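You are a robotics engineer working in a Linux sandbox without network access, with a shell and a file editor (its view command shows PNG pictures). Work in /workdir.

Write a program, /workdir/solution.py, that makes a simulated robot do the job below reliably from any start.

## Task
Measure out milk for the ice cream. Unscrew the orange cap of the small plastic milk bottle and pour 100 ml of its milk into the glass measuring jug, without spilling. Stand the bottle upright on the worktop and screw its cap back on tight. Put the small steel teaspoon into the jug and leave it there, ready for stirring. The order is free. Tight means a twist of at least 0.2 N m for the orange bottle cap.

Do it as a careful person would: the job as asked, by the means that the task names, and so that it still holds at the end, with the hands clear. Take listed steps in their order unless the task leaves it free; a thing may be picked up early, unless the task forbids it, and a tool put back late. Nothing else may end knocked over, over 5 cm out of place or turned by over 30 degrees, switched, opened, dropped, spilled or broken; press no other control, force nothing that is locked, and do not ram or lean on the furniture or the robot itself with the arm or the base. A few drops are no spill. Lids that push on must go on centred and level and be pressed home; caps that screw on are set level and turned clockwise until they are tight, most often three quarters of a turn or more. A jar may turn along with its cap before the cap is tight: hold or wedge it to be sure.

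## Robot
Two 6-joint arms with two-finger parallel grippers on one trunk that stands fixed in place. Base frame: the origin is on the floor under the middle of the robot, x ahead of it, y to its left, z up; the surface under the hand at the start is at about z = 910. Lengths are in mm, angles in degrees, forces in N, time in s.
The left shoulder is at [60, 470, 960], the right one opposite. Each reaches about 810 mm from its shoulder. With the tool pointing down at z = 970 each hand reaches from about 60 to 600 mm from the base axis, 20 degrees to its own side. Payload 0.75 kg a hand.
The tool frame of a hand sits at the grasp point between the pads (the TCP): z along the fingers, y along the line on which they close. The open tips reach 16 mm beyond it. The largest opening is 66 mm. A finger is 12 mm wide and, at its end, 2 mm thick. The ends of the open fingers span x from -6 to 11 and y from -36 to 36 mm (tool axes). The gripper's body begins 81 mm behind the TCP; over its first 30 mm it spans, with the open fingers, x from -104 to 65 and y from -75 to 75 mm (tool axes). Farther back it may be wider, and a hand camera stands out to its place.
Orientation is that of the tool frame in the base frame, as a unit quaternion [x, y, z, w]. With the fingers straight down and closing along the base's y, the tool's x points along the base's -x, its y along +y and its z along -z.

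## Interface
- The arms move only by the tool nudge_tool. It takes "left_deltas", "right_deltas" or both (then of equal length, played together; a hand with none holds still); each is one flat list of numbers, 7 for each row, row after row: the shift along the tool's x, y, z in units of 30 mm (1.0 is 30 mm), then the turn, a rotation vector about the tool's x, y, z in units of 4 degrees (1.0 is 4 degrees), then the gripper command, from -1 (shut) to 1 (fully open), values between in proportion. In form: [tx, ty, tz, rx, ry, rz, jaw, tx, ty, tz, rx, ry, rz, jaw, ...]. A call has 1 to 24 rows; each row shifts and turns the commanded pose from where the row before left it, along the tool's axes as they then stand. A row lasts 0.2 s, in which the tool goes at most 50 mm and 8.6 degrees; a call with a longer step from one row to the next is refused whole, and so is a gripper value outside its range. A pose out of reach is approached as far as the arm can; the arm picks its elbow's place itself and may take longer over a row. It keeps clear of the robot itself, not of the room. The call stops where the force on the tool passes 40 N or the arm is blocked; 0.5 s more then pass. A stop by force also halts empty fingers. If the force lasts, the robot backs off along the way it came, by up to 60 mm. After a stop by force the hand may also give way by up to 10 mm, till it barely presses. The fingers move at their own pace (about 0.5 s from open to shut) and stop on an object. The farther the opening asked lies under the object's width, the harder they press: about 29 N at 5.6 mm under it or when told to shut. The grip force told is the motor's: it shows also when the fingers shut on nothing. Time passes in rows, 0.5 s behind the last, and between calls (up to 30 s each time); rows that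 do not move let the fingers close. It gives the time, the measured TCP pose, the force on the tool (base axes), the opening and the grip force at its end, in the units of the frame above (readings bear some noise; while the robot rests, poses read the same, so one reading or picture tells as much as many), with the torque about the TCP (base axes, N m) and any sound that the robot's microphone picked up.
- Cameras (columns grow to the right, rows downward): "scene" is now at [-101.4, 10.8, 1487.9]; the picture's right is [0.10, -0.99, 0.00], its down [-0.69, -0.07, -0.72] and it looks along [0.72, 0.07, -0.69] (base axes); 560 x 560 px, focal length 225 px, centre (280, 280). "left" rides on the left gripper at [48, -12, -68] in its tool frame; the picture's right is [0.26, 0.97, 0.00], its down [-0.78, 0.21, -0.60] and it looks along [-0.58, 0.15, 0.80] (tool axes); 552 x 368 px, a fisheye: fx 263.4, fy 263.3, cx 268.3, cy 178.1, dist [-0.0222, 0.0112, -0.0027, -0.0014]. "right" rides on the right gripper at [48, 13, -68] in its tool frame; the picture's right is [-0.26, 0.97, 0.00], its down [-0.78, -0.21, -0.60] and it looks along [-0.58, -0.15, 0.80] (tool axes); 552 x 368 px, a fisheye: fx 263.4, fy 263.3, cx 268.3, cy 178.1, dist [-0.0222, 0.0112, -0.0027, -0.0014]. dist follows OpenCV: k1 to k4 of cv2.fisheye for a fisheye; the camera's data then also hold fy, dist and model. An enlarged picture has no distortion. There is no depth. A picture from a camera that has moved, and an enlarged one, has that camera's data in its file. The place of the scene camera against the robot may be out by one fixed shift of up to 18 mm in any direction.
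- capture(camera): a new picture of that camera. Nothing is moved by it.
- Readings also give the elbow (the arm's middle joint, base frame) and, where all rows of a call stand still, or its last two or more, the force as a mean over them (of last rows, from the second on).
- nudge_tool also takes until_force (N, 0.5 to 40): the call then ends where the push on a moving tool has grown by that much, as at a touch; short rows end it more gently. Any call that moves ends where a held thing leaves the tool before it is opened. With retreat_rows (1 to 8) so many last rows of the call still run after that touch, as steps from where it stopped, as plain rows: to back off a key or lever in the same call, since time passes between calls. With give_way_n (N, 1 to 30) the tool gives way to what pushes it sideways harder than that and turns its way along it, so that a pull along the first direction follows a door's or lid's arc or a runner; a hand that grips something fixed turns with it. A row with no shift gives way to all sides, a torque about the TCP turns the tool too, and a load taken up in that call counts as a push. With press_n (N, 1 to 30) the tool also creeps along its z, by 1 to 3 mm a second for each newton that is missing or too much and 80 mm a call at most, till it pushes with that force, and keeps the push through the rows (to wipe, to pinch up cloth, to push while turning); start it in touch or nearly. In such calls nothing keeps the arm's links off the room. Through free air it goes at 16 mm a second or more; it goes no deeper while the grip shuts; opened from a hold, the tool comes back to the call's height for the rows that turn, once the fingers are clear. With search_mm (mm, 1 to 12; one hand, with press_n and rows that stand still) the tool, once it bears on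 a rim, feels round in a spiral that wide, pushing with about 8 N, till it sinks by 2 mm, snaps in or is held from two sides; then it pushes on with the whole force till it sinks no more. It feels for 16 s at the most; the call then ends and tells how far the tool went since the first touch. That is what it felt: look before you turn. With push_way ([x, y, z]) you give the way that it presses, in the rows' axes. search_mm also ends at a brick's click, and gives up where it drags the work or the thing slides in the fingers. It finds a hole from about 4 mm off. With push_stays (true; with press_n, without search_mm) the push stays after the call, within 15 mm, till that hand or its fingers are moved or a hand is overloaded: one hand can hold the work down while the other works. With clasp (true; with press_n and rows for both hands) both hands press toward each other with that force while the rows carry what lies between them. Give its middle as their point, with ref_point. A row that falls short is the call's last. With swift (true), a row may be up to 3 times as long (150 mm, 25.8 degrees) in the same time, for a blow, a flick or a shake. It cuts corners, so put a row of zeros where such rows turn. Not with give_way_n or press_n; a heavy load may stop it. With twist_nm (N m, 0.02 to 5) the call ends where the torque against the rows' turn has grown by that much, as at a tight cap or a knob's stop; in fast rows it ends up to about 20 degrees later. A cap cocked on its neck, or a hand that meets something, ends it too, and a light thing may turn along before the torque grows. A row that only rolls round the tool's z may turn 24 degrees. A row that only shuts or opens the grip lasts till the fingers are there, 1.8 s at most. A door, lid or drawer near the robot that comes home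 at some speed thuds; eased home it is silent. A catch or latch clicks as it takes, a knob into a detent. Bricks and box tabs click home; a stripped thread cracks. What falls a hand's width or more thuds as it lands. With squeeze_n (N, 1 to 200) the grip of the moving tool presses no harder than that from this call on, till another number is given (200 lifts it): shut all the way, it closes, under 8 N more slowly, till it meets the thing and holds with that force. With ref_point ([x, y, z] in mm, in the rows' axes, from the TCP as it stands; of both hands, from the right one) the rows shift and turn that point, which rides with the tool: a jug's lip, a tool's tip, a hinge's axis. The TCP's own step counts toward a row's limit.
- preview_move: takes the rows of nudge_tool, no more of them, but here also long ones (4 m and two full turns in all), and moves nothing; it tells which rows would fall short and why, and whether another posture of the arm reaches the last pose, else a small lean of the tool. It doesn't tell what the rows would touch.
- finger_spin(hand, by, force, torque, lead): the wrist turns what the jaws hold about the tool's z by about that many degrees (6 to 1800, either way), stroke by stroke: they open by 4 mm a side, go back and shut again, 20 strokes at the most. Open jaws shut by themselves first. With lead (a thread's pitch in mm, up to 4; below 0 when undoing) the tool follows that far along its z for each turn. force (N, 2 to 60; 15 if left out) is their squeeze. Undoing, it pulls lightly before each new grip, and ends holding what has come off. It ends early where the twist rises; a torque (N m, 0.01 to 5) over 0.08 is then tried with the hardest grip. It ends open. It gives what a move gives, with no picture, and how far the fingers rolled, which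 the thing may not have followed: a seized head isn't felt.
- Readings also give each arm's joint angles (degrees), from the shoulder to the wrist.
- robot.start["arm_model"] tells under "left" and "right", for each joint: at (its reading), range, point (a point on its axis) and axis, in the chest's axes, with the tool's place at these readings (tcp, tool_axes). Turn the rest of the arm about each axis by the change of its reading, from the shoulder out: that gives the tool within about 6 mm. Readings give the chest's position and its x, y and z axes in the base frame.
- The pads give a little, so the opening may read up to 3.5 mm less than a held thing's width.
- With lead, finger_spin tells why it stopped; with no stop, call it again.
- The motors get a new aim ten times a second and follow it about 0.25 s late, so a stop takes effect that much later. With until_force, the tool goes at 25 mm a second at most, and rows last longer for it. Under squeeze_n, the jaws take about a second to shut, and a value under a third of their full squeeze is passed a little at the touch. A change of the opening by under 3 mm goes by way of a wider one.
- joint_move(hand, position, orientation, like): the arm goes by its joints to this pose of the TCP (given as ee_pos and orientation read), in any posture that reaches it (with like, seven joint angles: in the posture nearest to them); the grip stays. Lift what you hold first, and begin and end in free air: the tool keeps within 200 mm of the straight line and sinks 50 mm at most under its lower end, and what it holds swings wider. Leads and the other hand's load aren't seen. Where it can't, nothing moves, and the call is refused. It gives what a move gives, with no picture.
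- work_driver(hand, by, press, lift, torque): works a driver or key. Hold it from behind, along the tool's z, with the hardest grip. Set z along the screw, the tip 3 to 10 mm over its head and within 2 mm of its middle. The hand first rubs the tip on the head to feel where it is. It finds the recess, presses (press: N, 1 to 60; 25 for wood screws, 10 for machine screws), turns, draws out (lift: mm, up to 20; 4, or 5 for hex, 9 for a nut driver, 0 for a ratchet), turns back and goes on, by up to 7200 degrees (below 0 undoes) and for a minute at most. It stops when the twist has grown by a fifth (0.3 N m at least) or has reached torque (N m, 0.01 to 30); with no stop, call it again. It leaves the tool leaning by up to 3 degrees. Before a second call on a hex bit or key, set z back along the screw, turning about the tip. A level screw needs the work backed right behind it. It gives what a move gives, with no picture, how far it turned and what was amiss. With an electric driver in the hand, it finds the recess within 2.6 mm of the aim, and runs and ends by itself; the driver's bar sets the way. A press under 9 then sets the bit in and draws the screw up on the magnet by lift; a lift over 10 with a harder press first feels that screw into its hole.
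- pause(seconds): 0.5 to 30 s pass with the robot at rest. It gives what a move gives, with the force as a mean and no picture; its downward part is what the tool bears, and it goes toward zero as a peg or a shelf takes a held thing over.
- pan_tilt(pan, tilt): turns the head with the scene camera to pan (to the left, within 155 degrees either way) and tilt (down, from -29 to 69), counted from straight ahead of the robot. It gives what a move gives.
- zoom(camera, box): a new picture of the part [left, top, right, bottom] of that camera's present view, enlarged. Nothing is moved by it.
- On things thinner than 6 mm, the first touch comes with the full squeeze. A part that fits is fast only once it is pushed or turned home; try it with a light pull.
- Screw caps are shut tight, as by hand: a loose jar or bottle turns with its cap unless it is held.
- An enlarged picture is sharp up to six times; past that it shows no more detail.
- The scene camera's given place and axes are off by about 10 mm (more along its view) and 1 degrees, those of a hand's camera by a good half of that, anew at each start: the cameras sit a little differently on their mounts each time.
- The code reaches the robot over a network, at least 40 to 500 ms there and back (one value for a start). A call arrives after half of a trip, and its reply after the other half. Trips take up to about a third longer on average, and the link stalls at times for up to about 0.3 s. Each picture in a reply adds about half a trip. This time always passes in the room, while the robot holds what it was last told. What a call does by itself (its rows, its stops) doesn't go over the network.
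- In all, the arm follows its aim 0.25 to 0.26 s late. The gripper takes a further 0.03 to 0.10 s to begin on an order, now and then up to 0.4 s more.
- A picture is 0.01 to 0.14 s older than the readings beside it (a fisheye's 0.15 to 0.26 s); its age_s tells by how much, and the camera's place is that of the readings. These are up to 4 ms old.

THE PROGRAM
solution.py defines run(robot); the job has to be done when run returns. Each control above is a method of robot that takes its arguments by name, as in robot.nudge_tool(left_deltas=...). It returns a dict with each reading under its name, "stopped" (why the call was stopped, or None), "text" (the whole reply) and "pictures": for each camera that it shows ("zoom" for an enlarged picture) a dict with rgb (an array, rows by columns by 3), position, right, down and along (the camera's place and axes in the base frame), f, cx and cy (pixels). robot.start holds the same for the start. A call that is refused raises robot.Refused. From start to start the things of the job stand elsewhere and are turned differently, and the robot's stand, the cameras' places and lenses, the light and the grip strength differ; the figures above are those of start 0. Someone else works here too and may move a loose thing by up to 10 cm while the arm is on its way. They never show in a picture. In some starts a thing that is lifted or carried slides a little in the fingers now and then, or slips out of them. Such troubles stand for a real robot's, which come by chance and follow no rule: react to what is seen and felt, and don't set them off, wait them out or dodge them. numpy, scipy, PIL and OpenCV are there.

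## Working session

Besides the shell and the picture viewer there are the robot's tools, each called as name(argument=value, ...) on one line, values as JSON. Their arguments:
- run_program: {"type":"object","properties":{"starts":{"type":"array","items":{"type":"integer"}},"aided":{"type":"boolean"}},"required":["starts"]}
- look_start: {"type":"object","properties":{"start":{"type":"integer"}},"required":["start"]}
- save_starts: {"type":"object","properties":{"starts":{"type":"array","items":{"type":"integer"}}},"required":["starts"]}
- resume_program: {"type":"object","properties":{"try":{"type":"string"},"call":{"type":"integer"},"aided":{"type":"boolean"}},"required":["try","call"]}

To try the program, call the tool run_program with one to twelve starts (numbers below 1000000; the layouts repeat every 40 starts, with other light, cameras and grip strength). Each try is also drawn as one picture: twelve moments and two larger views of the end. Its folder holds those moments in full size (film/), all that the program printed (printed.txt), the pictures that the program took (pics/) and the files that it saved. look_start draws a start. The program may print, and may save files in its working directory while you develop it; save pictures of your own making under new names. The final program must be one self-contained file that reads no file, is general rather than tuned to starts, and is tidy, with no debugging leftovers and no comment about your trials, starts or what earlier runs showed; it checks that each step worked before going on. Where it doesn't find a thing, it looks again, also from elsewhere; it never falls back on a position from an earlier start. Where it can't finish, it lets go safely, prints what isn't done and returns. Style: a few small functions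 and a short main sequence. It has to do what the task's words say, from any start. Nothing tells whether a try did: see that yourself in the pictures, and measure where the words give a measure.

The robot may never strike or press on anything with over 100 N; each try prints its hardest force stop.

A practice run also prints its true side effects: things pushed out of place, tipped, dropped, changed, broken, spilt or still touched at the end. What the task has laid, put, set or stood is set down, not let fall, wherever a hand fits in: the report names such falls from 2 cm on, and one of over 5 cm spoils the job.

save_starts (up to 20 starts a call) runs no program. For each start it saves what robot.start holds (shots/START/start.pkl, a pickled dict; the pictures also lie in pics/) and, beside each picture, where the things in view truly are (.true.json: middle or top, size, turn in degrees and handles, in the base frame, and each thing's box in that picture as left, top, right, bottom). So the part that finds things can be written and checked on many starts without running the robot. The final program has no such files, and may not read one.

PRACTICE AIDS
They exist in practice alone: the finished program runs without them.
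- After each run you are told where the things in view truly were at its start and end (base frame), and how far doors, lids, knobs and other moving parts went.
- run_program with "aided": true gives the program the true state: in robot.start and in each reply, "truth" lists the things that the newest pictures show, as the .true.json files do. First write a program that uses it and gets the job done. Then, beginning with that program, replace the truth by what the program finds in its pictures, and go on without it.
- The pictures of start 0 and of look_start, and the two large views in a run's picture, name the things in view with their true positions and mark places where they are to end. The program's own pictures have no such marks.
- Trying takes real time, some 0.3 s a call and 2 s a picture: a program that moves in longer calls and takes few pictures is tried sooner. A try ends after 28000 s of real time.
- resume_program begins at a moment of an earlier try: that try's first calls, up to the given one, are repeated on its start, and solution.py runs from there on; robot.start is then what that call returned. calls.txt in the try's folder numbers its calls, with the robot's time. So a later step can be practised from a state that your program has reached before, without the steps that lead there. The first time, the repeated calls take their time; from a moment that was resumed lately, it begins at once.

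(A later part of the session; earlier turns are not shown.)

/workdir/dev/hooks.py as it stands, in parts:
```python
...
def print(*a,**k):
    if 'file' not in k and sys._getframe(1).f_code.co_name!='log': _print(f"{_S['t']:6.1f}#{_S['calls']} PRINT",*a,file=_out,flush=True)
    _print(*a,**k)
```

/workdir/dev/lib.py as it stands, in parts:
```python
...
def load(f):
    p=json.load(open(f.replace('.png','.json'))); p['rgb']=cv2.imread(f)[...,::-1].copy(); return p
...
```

```bash
cd /workdir; cat solution.py | sed -n 930,1321p
```

```text
SIDE_GRIP = Pose(Z * GRIP_HEIGHT, pointing(0, GRIP_PITCH))


def side_grasp(hand, place, tubes, backs=(0, 80, 170)):
    """The tool's pose round the bottle's label. It points a little forward of the arm, so that the wrist stays bent."""
    ahead = heading(place - hand.shoulder)
    options = [(abs(swing - 22), standing(place, ahead - hand.side * swing) @ SIDE_GRIP) for swing in range(16, 77, 6)]
    return best_of(options, lambda grasp: (hand.room(grasp.moved(-Z * back), tubes) for back in backs))


def top_grasp(hand, place, roll):
    """The tool's pose on the cap, rolled clockwise."""
    return Pose(standing(place) @ (Z * (CAP_MIDDLE + 7)), pointing(heading(place - hand.shoulder) - roll, 90))


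def workplace(scene, pourer, helper):
    """A free place where one hand can hold the bottle from the side while the other turns its cap."""
    tubes = scene.tubes(pourer, bottle=False)

    def rooms(place):
        yield helper.room(top_grasp(helper, place, 0) + Z * 20, tubes)
        yield from (side_grasp(hand, place, tubes)[0] for hand in (pourer, helper))
        yield from (gap(place, foot) - radius - wall - 60 for foot, radius, wall, _ in tubes)

    options = [(abs(x - 355) + abs(y - 130), standing([x, -helper.side * y]).p)
               for x, y in product((355, 380, 405), range(130, 251, 20))]
    return best_of(options, rooms)[1]


def take_bottle(scene, hand):
    """Close a hand round the standing bottle, looking at it again and again on the way."""
    bottle = hand.own(scene.look_for(BOTTLE))
    for back in (170, 170, 100, 60, 40):
        room, grasp = side_grasp(hand, bottle.p, scene.tubes(hand, bottle=False))
        if room < -5:
            raise Failed(f"the {hand.name} hand has no room to grip the bottle")
        if gap(hand.goal.p, grasp.moved(-Z * back).p) > 110:
            hand.travel(grasp.moved(-Z * back))
        hand.go(grasp.moved(-Z * back), tries=3 if back < 100 else 1)
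        bottle, before = scene.compare(hand, BOTTLE) if back == 170 else hand.locate(BOTTLE, bottle), bottle
        if not bottle or back < 170 and gap(bottle.p, before.p) > 20:
            hand.go(grasp.moved(-Z * 170))
            raise Failed("the bottle was not where it had been")
    grasp = standing(bottle.p, heading(grasp.R[:, 2])) @ SIDE_GRIP
    hand.go(grasp.moved(-Z * 32), tries=3)
    if hand.move(grasp.moved(Z * 2), step=8) or not close_on_bottle(hand):
        hand.release()
        raise Failed("the bottle was not in the fingers")


def close_on_bottle(hand):
    if not 54 < hand.grip(-1) < 63:
        return False
    hand.seat = hand.pose.inv @ standing(hand.pose.p, heading(hand.pose.R[:, 2]))
    return check_seat(hand)


def check_seat(hand):
    """Look how the bottle sits in the fingers. Tells if they still hold it by its label, not by its narrow waist."""
    view = hand.look()
    guess = sweep(view, held_bottle_shape, [(hand.pose @ hand.seat).moved(Z * z) for z in range(-75, 10)], 3)
    bottle, share = fit(view, held_bottle_shape, guess, (3, 1, 4, 0.5, 3, 0.01), pivot=GRIP_HEIGHT)
    if hand.width <= 54:
        hand.seat = hand.seat.moved(Z * (hand.seat.inv.p[2] - WAIST))
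    elif share > 0.4:
        hand.seat = hand.pose.inv @ bottle
    return hand.width > 54 and hand.seat.inv.p[2] < GRIP_HEIGHT + 12


def stand_bottle(hand, place):
    """Lower the held bottle upright onto a place below it."""
    pose = standing(place, heading(hand.goal.R[:, 2])) @ hand.seat.inv
    if hand.pose.p[2] > pose.p[2] + 30:
        hand.move(pose + Z * 30, step=14)
    if not hand.touch_down(pose, 12, 40):
        raise Failed("the bottle did not meet the worktop")


def regrip(hand):
    """Let the bottle settle on the worktop, and take it anew by its label."""
    grasp = standing((hand.pose @ hand.seat).p, heading(hand.pose.R[:, 2])) @ SIDE_GRIP
    hand.grip(1)
    if np.linalg.norm(grasp.p - hand.pose.p) > 6:
        hand.move(grasp, step=5, tries=2)
    if not close_on_bottle(hand):
        raise Failed("the bottle was not in the fingers")


def lift_bottle(hand):
    """Lift the held bottle higher than the jug. Where the arm is too far out to bear it, draw it in first."""
    hand.aim = hand.q
    for _ in range(3):
        excess = hand.stretch(hand.pose) - LIFTING_REACH
        if excess > 0:
            inward = -unit(hand.pose.R[:, 2] * [1, 1, 0])
            hand.move(hand.pose + inward * (excess + 15) + Z * 6, step=5, free=False)
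    hand.rest, hand.laden = hand.pose, True
    for height, step in ((25, 6), (CARRY_HEIGHT, 14)):
        stopped = hand.move(hand.rest + Z * height, step=step)
        if not check_seat(hand) or stopped:
            stand_bottle(hand, (hand.rest @ hand.seat).p)
            regrip(hand)
            raise Failed("the bottle slid in the fingers")


def bring_bottle(hand, grasp):
    """Carry the lifted bottle to where the hand would have it in that grasp, and stand it there."""
    bottle = grasp @ SIDE_GRIP.inv
    hand.go(bottle @ hand.seat.inv + Z * CARRY_HEIGHT, step=18, angle=4)
    check_seat(hand)
    stand_bottle(hand, bottle.p)


def fetch_bottle(scene, pourer, helper):
    """Stand the bottle at the workplace, unless it is there."""
    scene.let_go()
    scene.look_for(JUG)
    bottle = scene.look_for(BOTTLE)
    place = workplace(scene, pourer, helper)
    if gap(bottle.p, place) > 25:
        grasps = {hand: side_grasp(hand, hand.own(bottle).p, scene.tubes(hand, bottle=False)) for hand in scene.hands}
        hand = max(grasps, key=lambda hand: 10 * min(grasps[hand][0], 8) - hand.stretch(grasps[hand][1]))
        take_bottle(scene, hand)
        retry(lift_bottle, hand)
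        retry(bring_bottle, hand, side_grasp(hand, hand.own(standing(place)).p, scene.tubes(hand, bottle=False))[1])
        hand.release()
        scene.places[BOTTLE] = standing(place)


# ---------------------------------------------------------------- the cap
# A cap's pose is that of the bottle on which it would sit tight.

def twist(hand, angles, rise, **options):
    """Roll the held cap clockwise through some angles, rising evenly. Gives the reason if it stopped early."""
    cap = hand.goal @ hand.seat
    poses = [cap.moved(Z * rise * k / len(angles), -Z * angle) @ hand.seat.inv for k, angle in enumerate(angles)]
    return hand.follow([hand.angles(pose) for pose in poses], free=False, **options)


def check_cap(hand, view):
    """Look how the cap sits in the fingers."""
    guess = sweep(view, held_cap_shape, [hand.pose @ (hand.seat + [x, 0, z])
                                         for x, z in product(range(-6, 7), range(-4, 13))], 3)
    cap, share = fit(view, held_cap_shape, guess, (3, 1, 3, 0.01, 0.01, 0.01), (6, 3, 2))
    if not 34 < hand.width < 44 or share < 0.4:
        raise Failed("the cap was not in the fingers")
    hand.seat = hand.pose.inv @ cap


def study_bottle(scene, hand):
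    """Look at the free-standing bottle from two sides, so that the hand learns to point straight down on it."""
    bottle = hand.own(scene.places[BOTTLE])
    for roll in (40 * hand.side, -40 * hand.side):
        first = roll * hand.side > 0
        (hand.travel if first else hand.go)(top_grasp(hand, bottle.p, roll).moved([105, 0, -45]))
        bottle = scene.compare(hand, BOTTLE) if first else hand.locate(BOTTLE, bottle)
        if not bottle:
            raise Failed(f"the {hand.name} hand did not see the bottle")
    return bottle


def grip_cap(hand, bottle):
    """Come down on the cap with the wrist rolled clockwise, looking at it on the way, and grip it by its middle."""
    hand.go(top_grasp(hand, bottle.p, 20) + Z * 45)
    for height in (40, 24, 0, 0, 0):
        grasp = top_grasp(hand, bottle.p, ROLL) + Z * (bottle.p[2] - WORKTOP)
        if height == 0 and np.linalg.norm(hand.pose.p - grasp.p) < 1.2:
            break
        hand.go(grasp + Z * height, step=8, angle=7, tries=1 if height else 2)
        view = hand.look()
        guess = sweep(view, cap_shape, shifted(bottle, height, 4), 8)
        bottle, share = fit(view, cap_shape, guess, (6, 6, 3, 0.01, 0.01, 0.01), (40, 20, 12, 6, 3, 2))
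        if share < 0.5:
            hand.go(grasp + Z * 45)
            raise Failed(f"the {hand.name} hand did not see the cap")
    hand.grip(-1)
    hand.seat = hand.pose.inv @ bottle
    check_cap(hand, hand.look())


def unscrew(hand):
    """Turn the gripped cap off and lift it. Gives the bottle's pose, turned as the cap was when it came off."""
    bottle = hand.pose @ hand.seat
    twist(hand, np.arange(0, -2 * ROLL - 1, -6.4), rise=4)
    hand.move(hand.goal + Z * 28, step=3, free=False)
    if (hand.pose @ hand.seat).p[2] - bottle.p[2] < 16:
        raise Failed("the cap did not come off")
    hand.rest = Pose(standing(bottle.p).p + [0, -90 * hand.side, TIPS], hand.goal.R)
    check_cap(hand, hand.look())
    return bottle.moved(angles=Z * 2 * ROLL)


def find_neck(hand, bottle, shape, within):
    """Look past the held cap at the neck, within some mm of where it is expected. Gives the bottle's pose."""
    view = hand.look()
    check_cap(hand, view)
    guess = sweep(view, shape, shifted(bottle, within, 1.5), 2)
    view = zoom(hand.robot, hand.name, view, guess @ (Z * NECK), 70)
    bottle, share = fit(view, shape, guess, (3, 3, 3, 0.01, 0.01, 0.01), (12, 6, 3, 3))
    if share < 0.35:
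        raise Failed("the bottle's neck was not seen")
    return bottle


def search_neck(hand, bottle):
    """Find the neck with the held cap beside it; where it does not show, from other sides."""
    for shift, within in (([-25, 0, -42], 21), ([-45, 20, -42], 36), ([-45, -20, -42], 36)):
        hand.travel((bottle @ hand.seat.inv).moved(shift))
        with suppress(Failed):
            return find_neck(hand, bottle, neck_shape, within)
    raise Failed("the bottle's neck was not found")


def set_cap_on(hand, bottle, aside):
    """Centre the held cap over the neck, `aside` from where that seems to be, and lower it. Tells if it went on.

    For each correction the cap rises and comes down anew, as the joints repeat best when they keep their way.
    """
    def height():
        return (hand.pose @ hand.seat).p[2] - bottle.p[2]

    target = bottle @ hand.seat.inv
    for _ in range(6):
        target.p[2] = (bottle @ hand.seat.inv).p[2]
        hand.go(swung(target, 4 * unit(np.cross(Z, target.p - hand.shoulder))) + Z * 32, step=8, free=False)
        hand.go(target + Z * 19, step=3, free=False)
        bottle = find_neck(hand, bottle, half_neck_shape, 4.5)
        off = (bottle @ (aside + Z * NECK) - hand.pose @ hand.seat @ (Z * NECK)) * [1, 1, 0]
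        if np.linalg.norm(off) < 1:
            break
        target = swung(target, 0.7 * off)
    hand.move(hand.goal - Z * 13, step=3, free=False)
    if height() < 13.5:
        hand.move(hand.goal - Z * 8, step=3, free=False)
    return height() < 9


def screw_on(hand, bottle):
    """Set the held cap on the neck and turn it until it is tight."""
    bottle = search_neck(hand, bottle)
    for k in range(12):
        if not set_cap_on(hand, bottle, turn(Z * 137 * k) @ X * 0.8 * np.sqrt(k)):
            continue
        start = hand.q[5]
        stopped = twist(hand, np.arange(0, 2 * ROLL + 1, 4), rise=-3, twist_nm=0.3)
        turned = abs(hand.q[5] - start)
        if stopped and turned > 250:
            hand.send([hand.command.moved(angles=Z * 0.6 * k) for k in range(1, 5)])
            hand.rest = None
            return
        twist(hand, np.arange(0, -turned, -6.4), rise=6)
    raise Failed("the cap did not go on")


def open_bottle(scene, pourer, helper):
    """Leaves the bottle standing in one hand and its cap in the other. Gives the bottle's pose as that one sees it."""
    fetch_bottle(scene, pourer, helper)
    place = scene.look_for(BOTTLE, again=False).p
    bottle = study_bottle(scene, helper)
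    take_bottle(scene, pourer)
    if gap(scene.places[BOTTLE].p, place) > 10:
        raise Failed("the bottle was moved")
    grip_cap(helper, bottle)
    return unscrew(helper)


# ---------------------------------------------------------------- pouring

MILK, JUG_FLOOR, MOUTH, FLOW, ML_PER_DEGREE = 100, 7, 180, 75, 13


def milk_in(view, jug):
    """How many ml the jug holds; 0 if no milk shows.

    Where the milk climbs the glass, a band 3.1 mm high shows above its level. Else its far edge alone has to do.
    """
    def clarity(channel, least, angles):
        edges = (arc(jug.inv @ view.camera.p, jug_bore(z), z, angles) for z in JUG_FLOOR + depths)
        return ndimage.gaussian_filter1d(
            [contrast(view, jug, [Edge(channel, least, edge, towards_axis(edge))], 1) for edge in edges], 4)

    depths = np.arange(3, 36, 0.1)
    far, near = clarity("bright", 0.02, np.linspace(105, 255, 70)), clarity("white", 0.012, np.linspace(-70, 70, 70))
    climbing = near[:-31] - near[31:] + far[31:]
    if climbing.max() > 1:
        depth = depths[climbing.argmax()]
    else:
        depth = depths[far.argmax()] - 1.4 if far.max() > 0.42 else 0
    return np.pi * jug_bore(JUG_FLOOR + depth / 2) ** 2 * depth / 1000


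def gauge(scene, added=0):
    """Read the milk in the jug, or reckon with what was added where it does not show. Tells if the jug stayed put."""
    view, jug = scene.head.study_jug(scene.places[JUG])
    seen = milk_in(view, jug)
    scene.volume = seen if seen > scene.volume - 8 else scene.volume + added
    return gap(scene.head.grounded(jug).p, scene.places[JUG].p) < 12


def tipping(hand, jug, azimuth, tilt):
    """The tool's pose with the held bottle beside the jug and higher than its rim, tipped towards it."""
    label = standing(jug.p, azimuth).moved([0, -130 * hand.side, JUG_TOP + np.interp(tilt, [0, 60], [90, 62])])
    bottle = label.moved(angles=-X * hand.side * tilt).moved(-Z * GRIP_HEIGHT)
    return Pose(bottle @ (Z * MOUTH), (bottle @ SIDE_GRIP).R).moved(-(hand.seat @ (Z * MOUTH)))


def pouring_azimuth(hand, jug, tubes):
    azimuths = heading(jug.p - hand.shoulder) - hand.side * np.arange(30, 81, 5)
    return best_of([(abs(azimuth - 12), azimuth) for azimuth in azimuths],
                   lambda azimuth: (hand.room(tipping(hand, jug, azimuth, tilt), tubes) for tilt in (0, 50, 90)))[1]


def dose(scene, hand, pose):
    """Tip the bottle a little further each time, and let the milk settle in between, until the jug holds enough.

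    Only the wrist rolls, away from the pose for FLOW degrees, as it repeats best.
    """
    def hold(tilt, angle):
        hand.go(pose.moved(angles=Z * hand.side * (FLOW - tilt)), angle=angle)
        scene.robot.pause(seconds=3)

    step = 0
    while scene.tilt < 90:
        hold(scene.tilt - 12, 2)
        if not gauge(scene, ML_PER_DEGREE * step):
            raise Failed("the jug was moved")
        if scene.volume > MILK - 4:
            return
        if not check_seat(hand):
            raise Failed("the bottle slid in the fingers")
        step = min(0.6 * (MILK - 3 - scene.volume) / ML_PER_DEGREE, 2.5)
        scene.tilt += step
        hold(scene.tilt, 1.2)
    raise Failed("the milk was not seen to reach its mark")


def pour_milk(scene, hand, grasp):
    """Lift the open bottle, pour, and stand it again where the hand has it in that grasp."""
    retry(lift_bottle, hand)
    jug = hand.own(scene.look_for(JUG, again=False))
    tipped = partial(tipping, hand, jug, pouring_azimuth(hand, jug, scene.tubes(hand, bottle=False)))
    try:
        hand.go(tipped(0), step=18, angle=4)
        hand.go(tipped(30), angle=3)
        dose(scene, hand, tipped(FLOW))
    finally:
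        if hand.seat:
            for tilt in (30, 0):
                if (hand.goal @ hand.seat).R[2, 2] < np.cos(np.radians(tilt + 10)):
                    hand.move(tipped(tilt), angle=3)
            retry(bring_bottle, hand, grasp)
            regrip(hand)
    gauge(scene)
    if scene.volume < MILK - 7:
        raise Failed(f"the jug holds only {scene.volume:.0f} ml")


# ---------------------------------------------------------------- the job

def measure_out_milk(scene, to_do):
    jug = scene.look_for(JUG)
    pourer, helper = sorted(scene.hands, key=lambda hand: gap(hand.shoulder, jug.p))
    bottle = retry(open_bottle, scene, pourer, helper, after=MISHAPS)
    grasp = standing((pourer.pose @ pourer.seat).p, heading(pourer.pose.R[:, 2])) @ SIDE_GRIP
    helper.park()
    try:
        retry(pour_milk, scene, pourer, grasp)
        print(f"The jug holds {scene.volume:.0f} ml.")
        to_do.remove("pour the milk")
    except Failed as reason:
        print(f"Giving up on the milk, as {reason}.")
    retry(screw_on, helper, bottle)
    scene.let_go()
    scene.look_for(BOTTLE)
    to_do.remove("screw the cap back on")


def place_spoon(scene, to_do):
    retry(put_spoon_in_jug, scene, after=MISHAPS)
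    to_do.remove("put the teaspoon into the jug")


def run(robot):
    scene, to_do = Scene(robot), ["put the teaspoon into the jug", "pour the milk", "screw the cap back on"]
    for part in (place_spoon, measure_out_milk):
        try:
            part(scene, to_do)
        except (*MISHAPS, robot.Refused) as reason:
            print(f"Giving up, as {reason}.")
            with suppress(*MISHAPS, robot.Refused):
                retry(scene.let_go, after=MISHAPS)
    print("Not done: " + "; ".join(to_do) + "." if to_do else "All done.")
```

```bash
cd /workdir; cat dev/mont.py; for d in runs/059_*; do echo $d $(ls $d/pics/*zoom.png | tail -6 | xargs -n1 basename); done
```

```text
import sys,glob
from PIL import Image,ImageDraw
# usage: mont.py out cols size files...
out,cols,size=sys.argv[1],int(sys.argv[2]),int(sys.argv[3]); fs=sys.argv[4:]
ims=[Image.open(f).convert('RGB') for f in fs]
ims=[i.resize((size,int(i.height*size/i.width)),Image.LANCZOS) if i.width>=i.height else i.resize((int(i.width*size/i.height),size),Image.LANCZOS) for i in ims]
rows=[ims[i:i+cols] for i in range(0,len(ims),cols)]
im=Image.new('RGB',(size*min(cols,len(ims)),sum(max(i.height for i in r) for r in rows)))
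y=0;k=0
for r in rows:
    for j,i in enumerate(r):
        im.paste(i,(j*size,y)); ImageDraw.Draw(im).text((j*size+3,y+3),'/'.join(fs[k].split('/')[-3::2]),fill=(255,0,255)); k+=1
    y+=max(i.height for i in r)
im.save(out); print(im.size)
runs/059_start1003 269_zoom.png 274_zoom.png 278_zoom.png 283_zoom.png 287_zoom.png 305_zoom.png
runs/059_start10034 294_zoom.png 298_zoom.png 302_zoom.png 307_zoom.png 312_zoom.png 331_zoom.png
runs/059_start1046 240_zoom.png 247_zoom.png 263_zoom.png 268_zoom.png 273_zoom.png 292_zoom.png
runs/059_start11041 340_zoom.png 345_zoom.png 349_zoom.png 355_zoom.png 359_zoom.png 377_zoom.png
runs/059_start2009 259_zoom.png 264_zoom.png 269_zoom.png 273_zoom.png 277_zoom.png 295_zoom.png
runs/059_start3012 445_zoom.png 449_zoom.png 455_zoom.png 459_zoom.png 463_zoom.png 480_zoom.png
runs/059_start4015 280_zoom.png 285_zoom.png 289_zoom.png 293_zoom.png 297_zoom.png 316_zoom.png
runs/059_start5021 247_zoom.png 264_zoom.png 270_zoom.png 274_zoom.png 278_zoom.png 296_zoom.png
runs/059_start6025 256_zoom.png 263_zoom.png 279_zoom.png 284_zoom.png 289_zoom.png 306_zoom.png
runs/059_start7026 303_zoom.png 309_zoom.png 327_zoom.png 331_zoom.png 336_zoom.png 355_zoom.png
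runs/059_start8027 254_zoom.png 259_zoom.png 263_zoom.png 267_zoom.png 271_zoom.png 290_zoom.png
runs/059_start9030 427_zoom.png 431_zoom.png 436_zoom.png 440_zoom.png 445_zoom.png 463_zoom.png
```

```bash
cd /workdir; cat > dev/lastjug.py <<'E'
import sys,glob,json,numpy as np
# last scene zoom before the cap is put back (looks at the jug), and the very last zoom (bottle)
jug=[];bot=[]
for d in sorted(glob.glob(sys.argv[1])):
    zs=sorted(glob.glob(d+'/pics/*_zoom.png'),key=lambda f:int(f.split('/')[-1].split('_')[0]))
    sc=[f for f in zs if json.load(open(f[:-4]+'.json'))['position'][2]>1400]
    bot.append(sc[-1]); jug.append(sc[-2])
print(' '.join(jug)); print(' '.join(bot))
E
python3 dev/lastjug.py 'runs/059_*' > /tmp/l.txt; python3 dev/mont.py /tmp/jugs.png 4 400 $(sed -n 1p /tmp/l.txt); python3 dev/mont.py /tmp/bots.png 4 330 $(sed -n 2p /tmp/l.txt); cat /tmp/l.txt
```

```text
(1600, 1200)
(1320, 990)
runs/059_start1003/pics/259_zoom.png runs/059_start10034/pics/259_zoom.png runs/059_start1046/pics/263_zoom.png runs/059_start11041/pics/295_zoom.png runs/059_start2009/pics/259_zoom.png runs/059_start3012/pics/262_zoom.png runs/059_start4015/pics/280_zoom.png runs/059_start5021/pics/264_zoom.png runs/059_start6025/pics/279_zoom.png runs/059_start7026/pics/327_zoom.png runs/059_start8027/pics/254_zoom.png runs/059_start9030/pics/323_zoom.png
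runs/059_start1003/pics/305_zoom.png runs/059_start10034/pics/331_zoom.png runs/059_start1046/pics/292_zoom.png runs/059_start11041/pics/377_zoom.png runs/059_start2009/pics/295_zoom.png runs/059_start3012/pics/480_zoom.png runs/059_start4015/pics/316_zoom.png runs/059_start5021/pics/296_zoom.png runs/059_start6025/pics/306_zoom.png runs/059_start7026/pics/355_zoom.png runs/059_start8027/pics/290_zoom.png runs/059_start9030/pics/463_zoom.png
```

View /tmp/jugs.png

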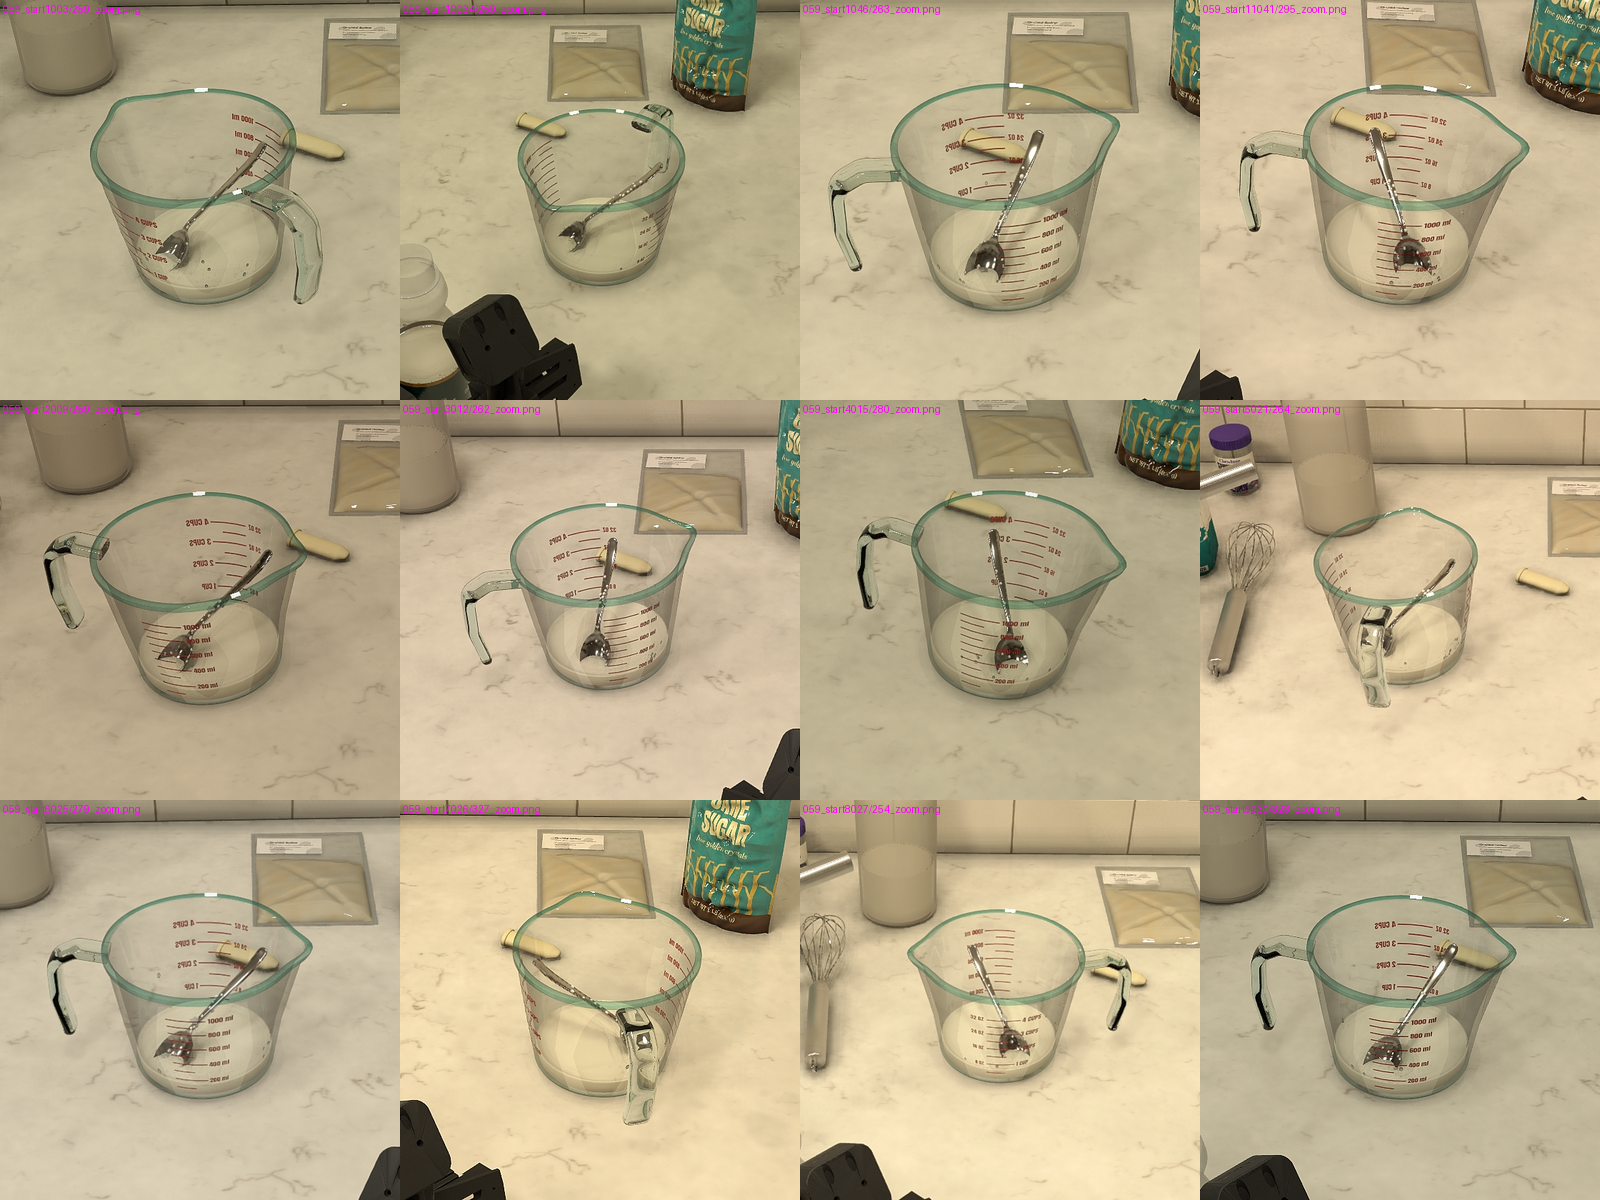

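View /tmp/bots.png

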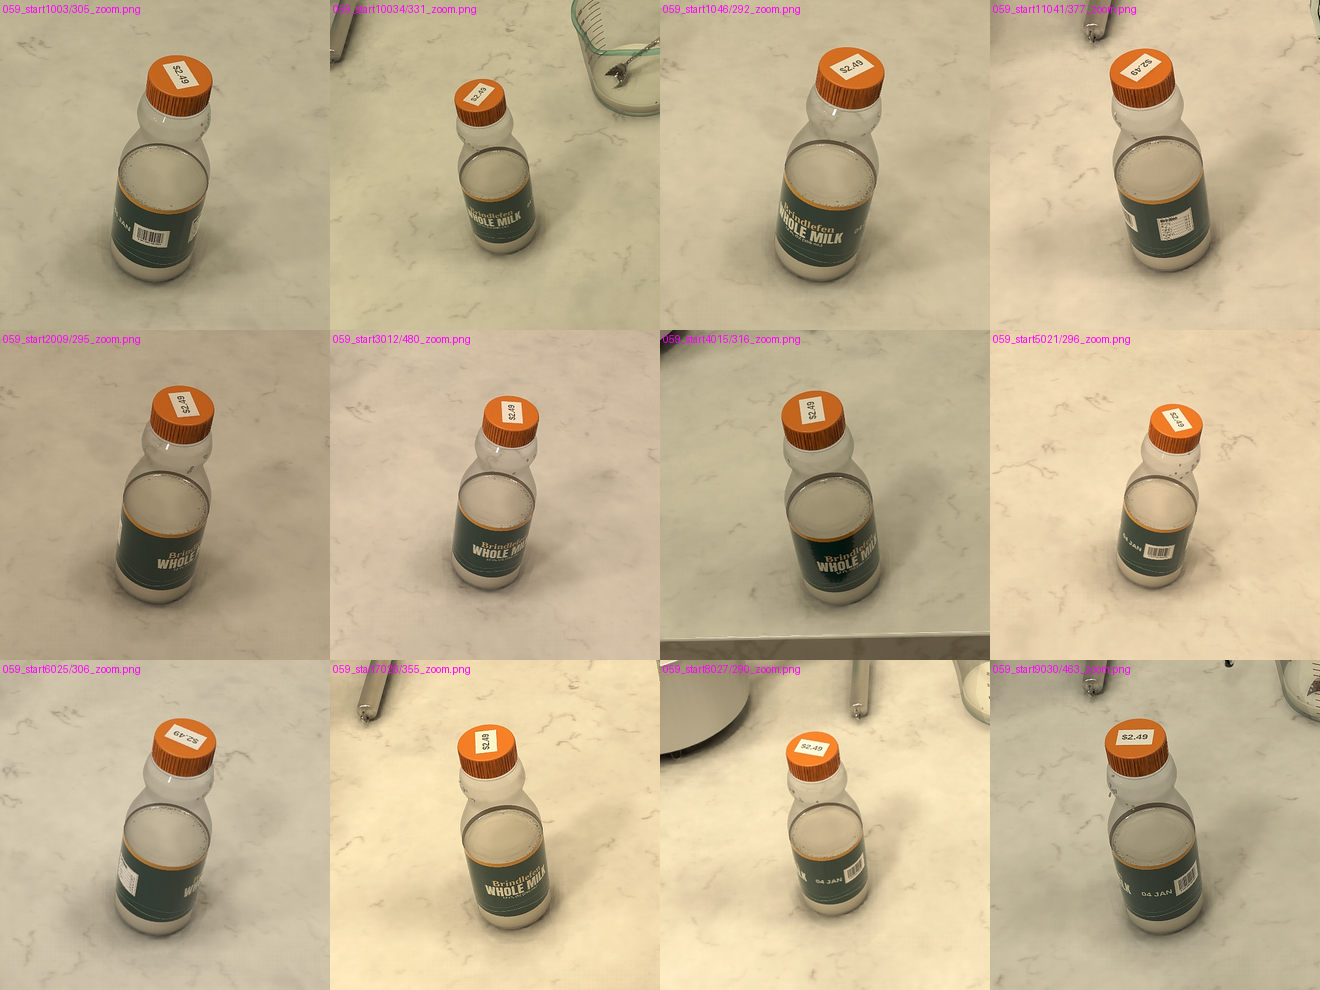

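```bash
cd /workdir; sed -n '250,440p' runs/059_start3012/calls.txt | cut -c1-170
```

```text
250 421.0 s nudge_tool
251 423.0 s nudge_tool
252 423.5 s capture
253 424.1 s zoom
254 425.3 s nudge_tool
255 427.3 s nudge_tool
256 427.8 s capture
257 428.5 s zoom
258 429.8 s nudge_tool
259 431.8 s nudge_tool
260 432.3 s capture
261 433.0 s zoom
262 434.7 s nudge_tool
263 436.2 s nudge_tool
264 438.1 s nudge_tool
265 438.5 s capture
266 439.1 s zoom
267 440.5 s nudge_tool
268 442.6 s nudge_tool
269 443.1 s capture
270 443.6 s zoom
271 444.8 s nudge_tool
272 446.7 s nudge_tool
273 447.1 s capture
274 448.0 s zoom
275 449.8 s nudge_tool
276 451.0 s nudge_tool
277 452.7 s nudge_tool
278 454.5 s nudge_tool
279 455.0 s capture
280 455.5 s zoom
281 456.9 s nudge_tool
282 459.0 s nudge_tool
283 459.4 s capture
284 460.1 s zoom
285 461.3 s nudge_tool
286 463.1 s nudge_tool
287 463.6 s capture
288 464.4 s zoom
289 465.6 s nudge_tool
290 467.6 s nudge_tool
291 468.1 s capture
292 468.7 s zoom
293 469.9 s nudge_tool
294 472.0 s nudge_tool
295 472.5 s capture
296 473.1 s zoom
297 474.3 s nudge_tool
298 476.3 s nudge_tool
299 476.8 s capture
300 477.5 s zoom
301 479.3 s nudge_tool
302 480.6 s nudge_tool
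303 482.2 s nudge_tool
304 484.1 s nudge_tool
305 484.5 s capture
306 485.2 s zoom
307 486.4 s nudge_tool
308 488.5 s nudge_tool
309 488.9 s capture
310 489.5 s zoom
311 491.3 s nudge_tool
312 492.8 s nudge_tool
313 494.6 s nudge_tool
314 495.1 s capture
315 495.6 s zoom
316 496.9 s nudge_tool
317 499.0 s nudge_tool
318 499.4 s capture
319 500.1 s zoom
320 501.3 s nudge_tool
321 503.4 s nudge_tool
322 503.8 s capture
323 504.4 s zoom
324 505.7 s nudge_tool
325 507.6 s nudge_tool
326 508.1 s capture
327 508.9 s zoom
328 510.6 s nudge_tool
329 512.2 s nudge_tool
330 514.1 s nudge_tool
331 514.5 s capture
332 515.1 s zoom
333 516.3 s nudge_tool
334 518.4 s nudge_tool
335 518.8 s capture
336 519.5 s zoom
337 520.6 s nudge_tool
338 522.7 s nudge_tool
339 523.1 s capture
340 523.8 s zoom
341 525.5 s nudge_tool
342 527.0 s nudge_tool
343 528.9 s nudge_tool
344 529.3 s capture
345 529.9 s zoom
346 531.1 s nudge_tool
347 533.3 s nudge_tool
348 533.7 s capture
349 534.2 s zoom
350 535.6 s nudge_tool
351 537.7 s nudge_tool
352 538.1 s capture
353 538.9 s zoom
354 540.2 s nudge_tool
355 542.1 s nudge_tool
356 542.6 s capture
357 543.2 s zoom
358 544.4 s nudge_tool
359 546.4 s nudge_tool
360 546.9 s capture
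361 547.6 s zoom
362 549.5 s nudge_tool
363 550.9 s nudge_tool
364 552.8 s nudge_tool
365 553.2 s capture
366 553.8 s zoom
367 555.2 s nudge_tool
368 557.2 s nudge_tool
369 557.7 s capture
370 558.3 s zoom
371 559.6 s nudge_tool
372 561.6 s nudge_tool
373 562.1 s capture
374 562.6 s zoom
375 563.8 s nudge_tool
376 565.9 s nudge_tool
377 566.4 s capture
378 567.1 s zoom
379 568.3 s nudge_tool
380 570.4 s nudge_tool
381 570.9 s capture
382 571.5 s zoom
383 572.6 s nudge_tool
384 574.5 s nudge_tool
385 574.9 s capture
386 575.7 s zoom
387 577.5 s nudge_tool
388 578.7 s nudge_tool
389 580.4 s nudge_tool
390 582.5 s nudge_tool
391 582.9 s capture
392 583.5 s zoom
393 584.7 s nudge_tool
394 587.0 s nudge_tool
395 587.4 s capture
396 588.2 s zoom
397 589.4 s nudge_tool
398 591.4 s nudge_tool
399 591.9 s capture
400 592.4 s zoom
401 593.6 s nudge_tool
402 595.7 s nudge_tool
403 596.1 s capture
404 596.6 s zoom
405 598.4 s nudge_tool
406 600.0 s nudge_tool
407 601.8 s nudge_tool
408 602.3 s capture
409 603.0 s zoom
410 604.6 s nudge_tool
411 606.6 s nudge_tool
412 607.1 s capture
413 607.8 s zoom
414 609.0 s nudge_tool
415 610.9 s nudge_tool
416 611.3 s capture
417 612.1 s zoom
418 613.8 s nudge_tool
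419 615.1 s nudge_tool
420 620.6 s nudge_tool
421 626.1 s nudge_tool
422 632.7 s nudge_tool
423 634.2 s nudge_tool
424 636.5 s nudge_tool
425 639.4 s nudge_tool
426 640.2 s nudge_tool
427 641.7 s nudge_tool
428 644.3 s nudge_tool
429 646.2 s nudge_tool
430 648.7 s nudge_tool
431 654.0 s nudge_tool
432 657.6 s nudge_tool
433 657.7 s zoom
```

```bash
cd /workdir; ls runs/059_start3012/pics | grep png | sed -n '/^26[0-9]/,$p' | tr '\n' ' '; echo; cat dev/b.sh; cat dev/hooks.py | head -120
```

```text
261_left.png 262_zoom.png 267_right.png 268_zoom.png 271_right.png 272_zoom.png 275_right.png 276_zoom.png 281_right.png 282_zoom.png 286_right.png 287_zoom.png 291_right.png 292_zoom.png 295_right.png 296_zoom.png 299_right.png 300_zoom.png 304_right.png 305_zoom.png 309_right.png 310_zoom.png 313_right.png 314_zoom.png 319_right.png 320_zoom.png 323_right.png 324_zoom.png 328_right.png 329_zoom.png 332_right.png 333_zoom.png 336_right.png 337_zoom.png 340_right.png 341_zoom.png 346_right.png 347_zoom.png 351_right.png 352_zoom.png 356_right.png 357_zoom.png 360_right.png 361_zoom.png 364_right.png 365_zoom.png 368_right.png 369_zoom.png 373_right.png 375_zoom.png 378_right.png 379_zoom.png 382_right.png 383_zoom.png 387_right.png 388_zoom.png 391_right.png 392_zoom.png 395_right.png 396_zoom.png 400_right.png 401_zoom.png 404_right.png 405_zoom.png 409_right.png 410_zoom.png 413_right.png 414_zoom.png 417_right.png 418_zoom.png 421_right.png 422_zoom.png 425_right.png 427_zoom.png 430_right.png 431_zoom.png 436_right.png 437_zoom.png 440_right.png 441_zoom.png 444_right.png 445_zoom.png 448_right.png 449_zoom.png 454_right.png 455_zoom.png 458_right.png 459_zoom.png 462_right.png 463_zoom.png 480_zoom.png 
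#!/bin/bash
# b.sh [verbose] [test.py] [state.pkl]   (no args: final build)
cd /workdir
cat src/*.py > solution.py
if [ -n "$1" ]; then echo "VERBOSE=$1" >> solution.py; cat dev/hooks.py >> solution.py; fi
if [ -n "$3" ]; then echo "import base64; STATE=pickle.loads(base64.b64decode('$(base64 -w0 $3)'))" >> solution.py; fi
if [ -n "$2" ]; then cat $2 >> solution.py; fi
python3 -m py_compile solution.py

# ======== dev hooks ========
import pickle, traceback
np.set_printoptions(precision=1,suppress=True,linewidth=200)
VERBOSE=globals().get('VERBOSE',0); _S={'t':0,'n':0,'calls':0,'truth':{}}; _out=open('log.txt','w')
def log(*a,v=1):
    print(f"{_S['t']:6.1f}#{_S['calls']}",*a,file=_out,flush=True)
    if v<=VERBOSE: print(f"{_S['t']:5.0f}",*a)
class Spy:
    def __init__(s,r): s._r=r; s.start=r.start; s.Refused=r.Refused; s._note(r.start)
    def _note(s,r):
        if 'time' in r: _S['t']=r['time']; _S['last']=r
        _S['truth'].update({t['name']:t for t in r.get('truth',[])})
    def __getattr__(s,n):
        f=getattr(s._r,n)
        def g(**k):
            _S['calls']+=1; r=f(**k); s._note(r)
            if r.get("stopped"): log("STOPPED",r["stopped"][:110],v=int("torque" in r["stopped"]))
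            extra=[l for l in r['text'].split('\n') if l and not l.startswith(('left_','right_','chest','head','time')) and 'allow a turn' not in l and not l.startswith(('stops so far','stopped in'))]
            if extra and n in('nudge_tool','pause'): log('TEXT',extra)
            return r
        return g
def _draw(v,shape,p,name):
    im=cv2.resize(v.rgb,None,fx=2,fy=2,interpolation=cv2.INTER_CUBIC)
    if p is not None:
        for e in shape(p.inv@v.camera.p):
            for u in v.project(p@e.points)*2: cv2.circle(im,tuple(np.clip(np.nan_to_num(u),-9999,9999).astype(int)),1,(255,0,255),-1)
    cv2.imwrite(f"f{_S['calls']:03d}_{name}.jpg",im[...,::-1])
    pickle.dump((v.camera.p,v.camera.R,None if p is None else (p.p,p.R)),open(f"f{_S['calls']:03d}_{name}.pkl",'wb'))
def _p(p): return 'None' if p is None else f"{p.p} r{rotvec(p.R)}"
def _tr(*names): return ' '.join(f"{n[-6:]}:{t['centre']},{t['yaw']},{t['tilt']}" for n in names for t in [_S['truth'].get(n)] if t)
_TN={'teaspoon':'teaspoon','jug':'glass measuring jug','bottle':'small milk bottle','cap':'orange bottle cap'}
def _wrap(owner,name,after):
    f=getattr(owner,name) if owner else globals().get(name)
    if f is None: return
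    def g(*a,**k):
        r=f(*a,**k); after(r,*a,**k); return r
    setattr(owner,name,g) if owner else globals().__setitem__(name,g)
def _find(r,view,thing,near,within):
    log('find',thing.name,round(r[0],2),_p(r[1]),_tr(_TN.get(thing.name,'')),v=2); _draw(view,thing.shape,r[1],thing.name)
_wrap(None,'find',_find)
def _mv(r,h,*a,**k):
    L=_S['last']; log(h.name[0],f"p={h.pose.p} dp={h.pose.p-h.goal.p} dR={rotvec(h.pose.R@h.goal.R.T)} q={h.q.round().astype(int)} F={L[h.name+'_force']} M={L[h.name+'_moment']} w={h.width}",v=3)
_wrap(Hand,'follow',_mv)
_wrap(Hand,'grip',lambda r,h,j,**k:log(h.name[0],'grip',j,r,v=2))
_wrap(Hand,'learn',lambda r,h,*a,**k:log(h.name[0],'slack',h.slack,h.landmark,v=3))
_wrap(Hand,'touch_down',lambda r,h,p,*a,**k:log(h.name[0],'touch',r,h.pose.p-p.p,v=2))
def mark(name,**state):
    memo={}
    def dump(o):
        if isinstance(o,Spy): return ('robot',)
        if isinstance(o,Thing): return ('thing',o.name)
        if isinstance(o,View): return ('obj','View',{'camera':dump(o.camera),**{k:('raw',getattr(o,k)) for k in('f','centre','lens')},'rgb':('raw',np.zeros(o.rgb.shape[:2]+(0,)))})
        if isinstance(o,(Pose,Hand,Scene,Head)): return ('obj',type(o).__name__,{k:dump(v) for k,v in o.__dict__.items()})
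        if isinstance(o,tuple) and hasattr(o,'_fields'): return ('named',type(o).__name__,[dump(k) for k in o])
        if isinstance(o,(list,tuple)): return ('list',[dump(k) for k in o])
        if isinstance(o,dict): return ('dict',[(dump(k),dump(v)) for k,v in o.items()])
        return ('raw',o)
    pickle.dump({k:dump(v) for k,v in state.items()},open(name+'.pkl','wb')); log('MARK',name,_S['calls'],v=1)
Hand.laden=False
def restore(robot):
    def ld(o):
        if o[0]=='robot': return robot
        if o[0]=='thing': return {t.name:t for t in(SPOON,JUG,BOTTLE)}[o[1]]
        if o[0]=='list': return [ld(k) for k in o[1]]
        if o[0]=='named': return globals()[o[1]](*map(ld,o[2]))
        if o[0]=='dict': return {ld(k):ld(v) for k,v in o[1]}
        if o[0]=='obj':
            h=object.__new__(globals()[o[1]]); h.__dict__.update({k:ld(v) for k,v in o[2].items()}); return h
        return o[1]
    return {k:ld(v) for k,v in STATE.items()}
_run=globals().get('run')
def run(robot):
    try: (globals().get('test') or _run)(Spy(robot))
    except SystemError: pass
    except Exception: log(traceback.format_exc(),v=9); log(traceback.format_exc()[-300:],v=0)
_wrap(None,'fit',lambda r,view,shape,guess,spread,*a,**k:(log('fit',shape.__name__,round(r[1],2),_p(r[0]),'d',r[0].p-guess.p,v=2),_draw(view,shape,r[0],shape.__name__)) if sys._getframe(2).f_code.co_name not in('find','jug_guesses','find_mount','<genexpr>') else 0)
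import sys

_wrap(None,'check_seat',lambda r,h:log(h.name[0],'seat',r,h.width,_p(h.seat.inv@SIDE_GRIP.inv) if 0 else (h.seat.inv.p,rotvec(h.seat.inv.R@SIDE_GRIP.R.T)),_tr('small milk bottle'),v=1))
_wrap(None,'find_neck',lambda r,h,*a:log(h.name[0],'neck cap-neck',h.pose@h.seat@(Z*NECK)-r@(Z*NECK),'true',np.subtract(*[_S['truth'][n]['centre'] for n in('orange bottle cap','small milk bottle')])-Z*85 if len(_S['truth'])>2 else '',v=1))
_wrap(None,'set_cap_on',lambda r,h,b,a:log(h.name[0],'set_cap_on',r,(h.pose@h.seat).p-b.p,v=0))
_wrap(None,'check_cap',lambda r,h,v:log(h.name[0],'capseat',h.width,h.seat@(Z*CAP_MIDDLE),_tr('orange bottle cap','small milk bottle'),v=1))
def _milk(r,view,jug):
    log('milk',round(r,1),_tr('small milk bottle'),v=1); _draw(view,lambda eye:[],jug,'milk')
    _S.setdefault('milk',[]).append(round(r))
_wrap(None,'milk_in',_milk)
_wrap(None,'open_bottle',lambda r,scene,p,h:mark('m1',scene=scene,bottle=r))
_wrap(None,'pour_milk',lambda r,scene,h,g:(log('milk',_S['milk'],round(scene.tilt,1),v=0),mark('m2',scene=scene,grasp=g)))
def _jf(r,scene):
    if 'jf' in _S: log('jug floor change',np.mean(np.abs(r-_S['jf'])>.3).round(3),v=1)
    _S['jf']=r
_wrap(None,'jug_floor',_jf)
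_wrap(None,'screw_on',lambda r,h,b:log('tight',_S['last'][h.name+'_moment'],v=0))
_wrap(None,'twist',lambda r,h,a,**k:log('twist',r and r[:30],h.q[5].round(),_S['last'][h.name+'_moment'],v=1))
_print=print
def print(*a,**k):
    if 'file' not in k and sys._getframe(1).f_code.co_name!='log': _print(f"{_S['t']:6.1f}#{_S['calls']} PRINT",*a,file=_out,flush=True)
    _print(*a,**k)
```

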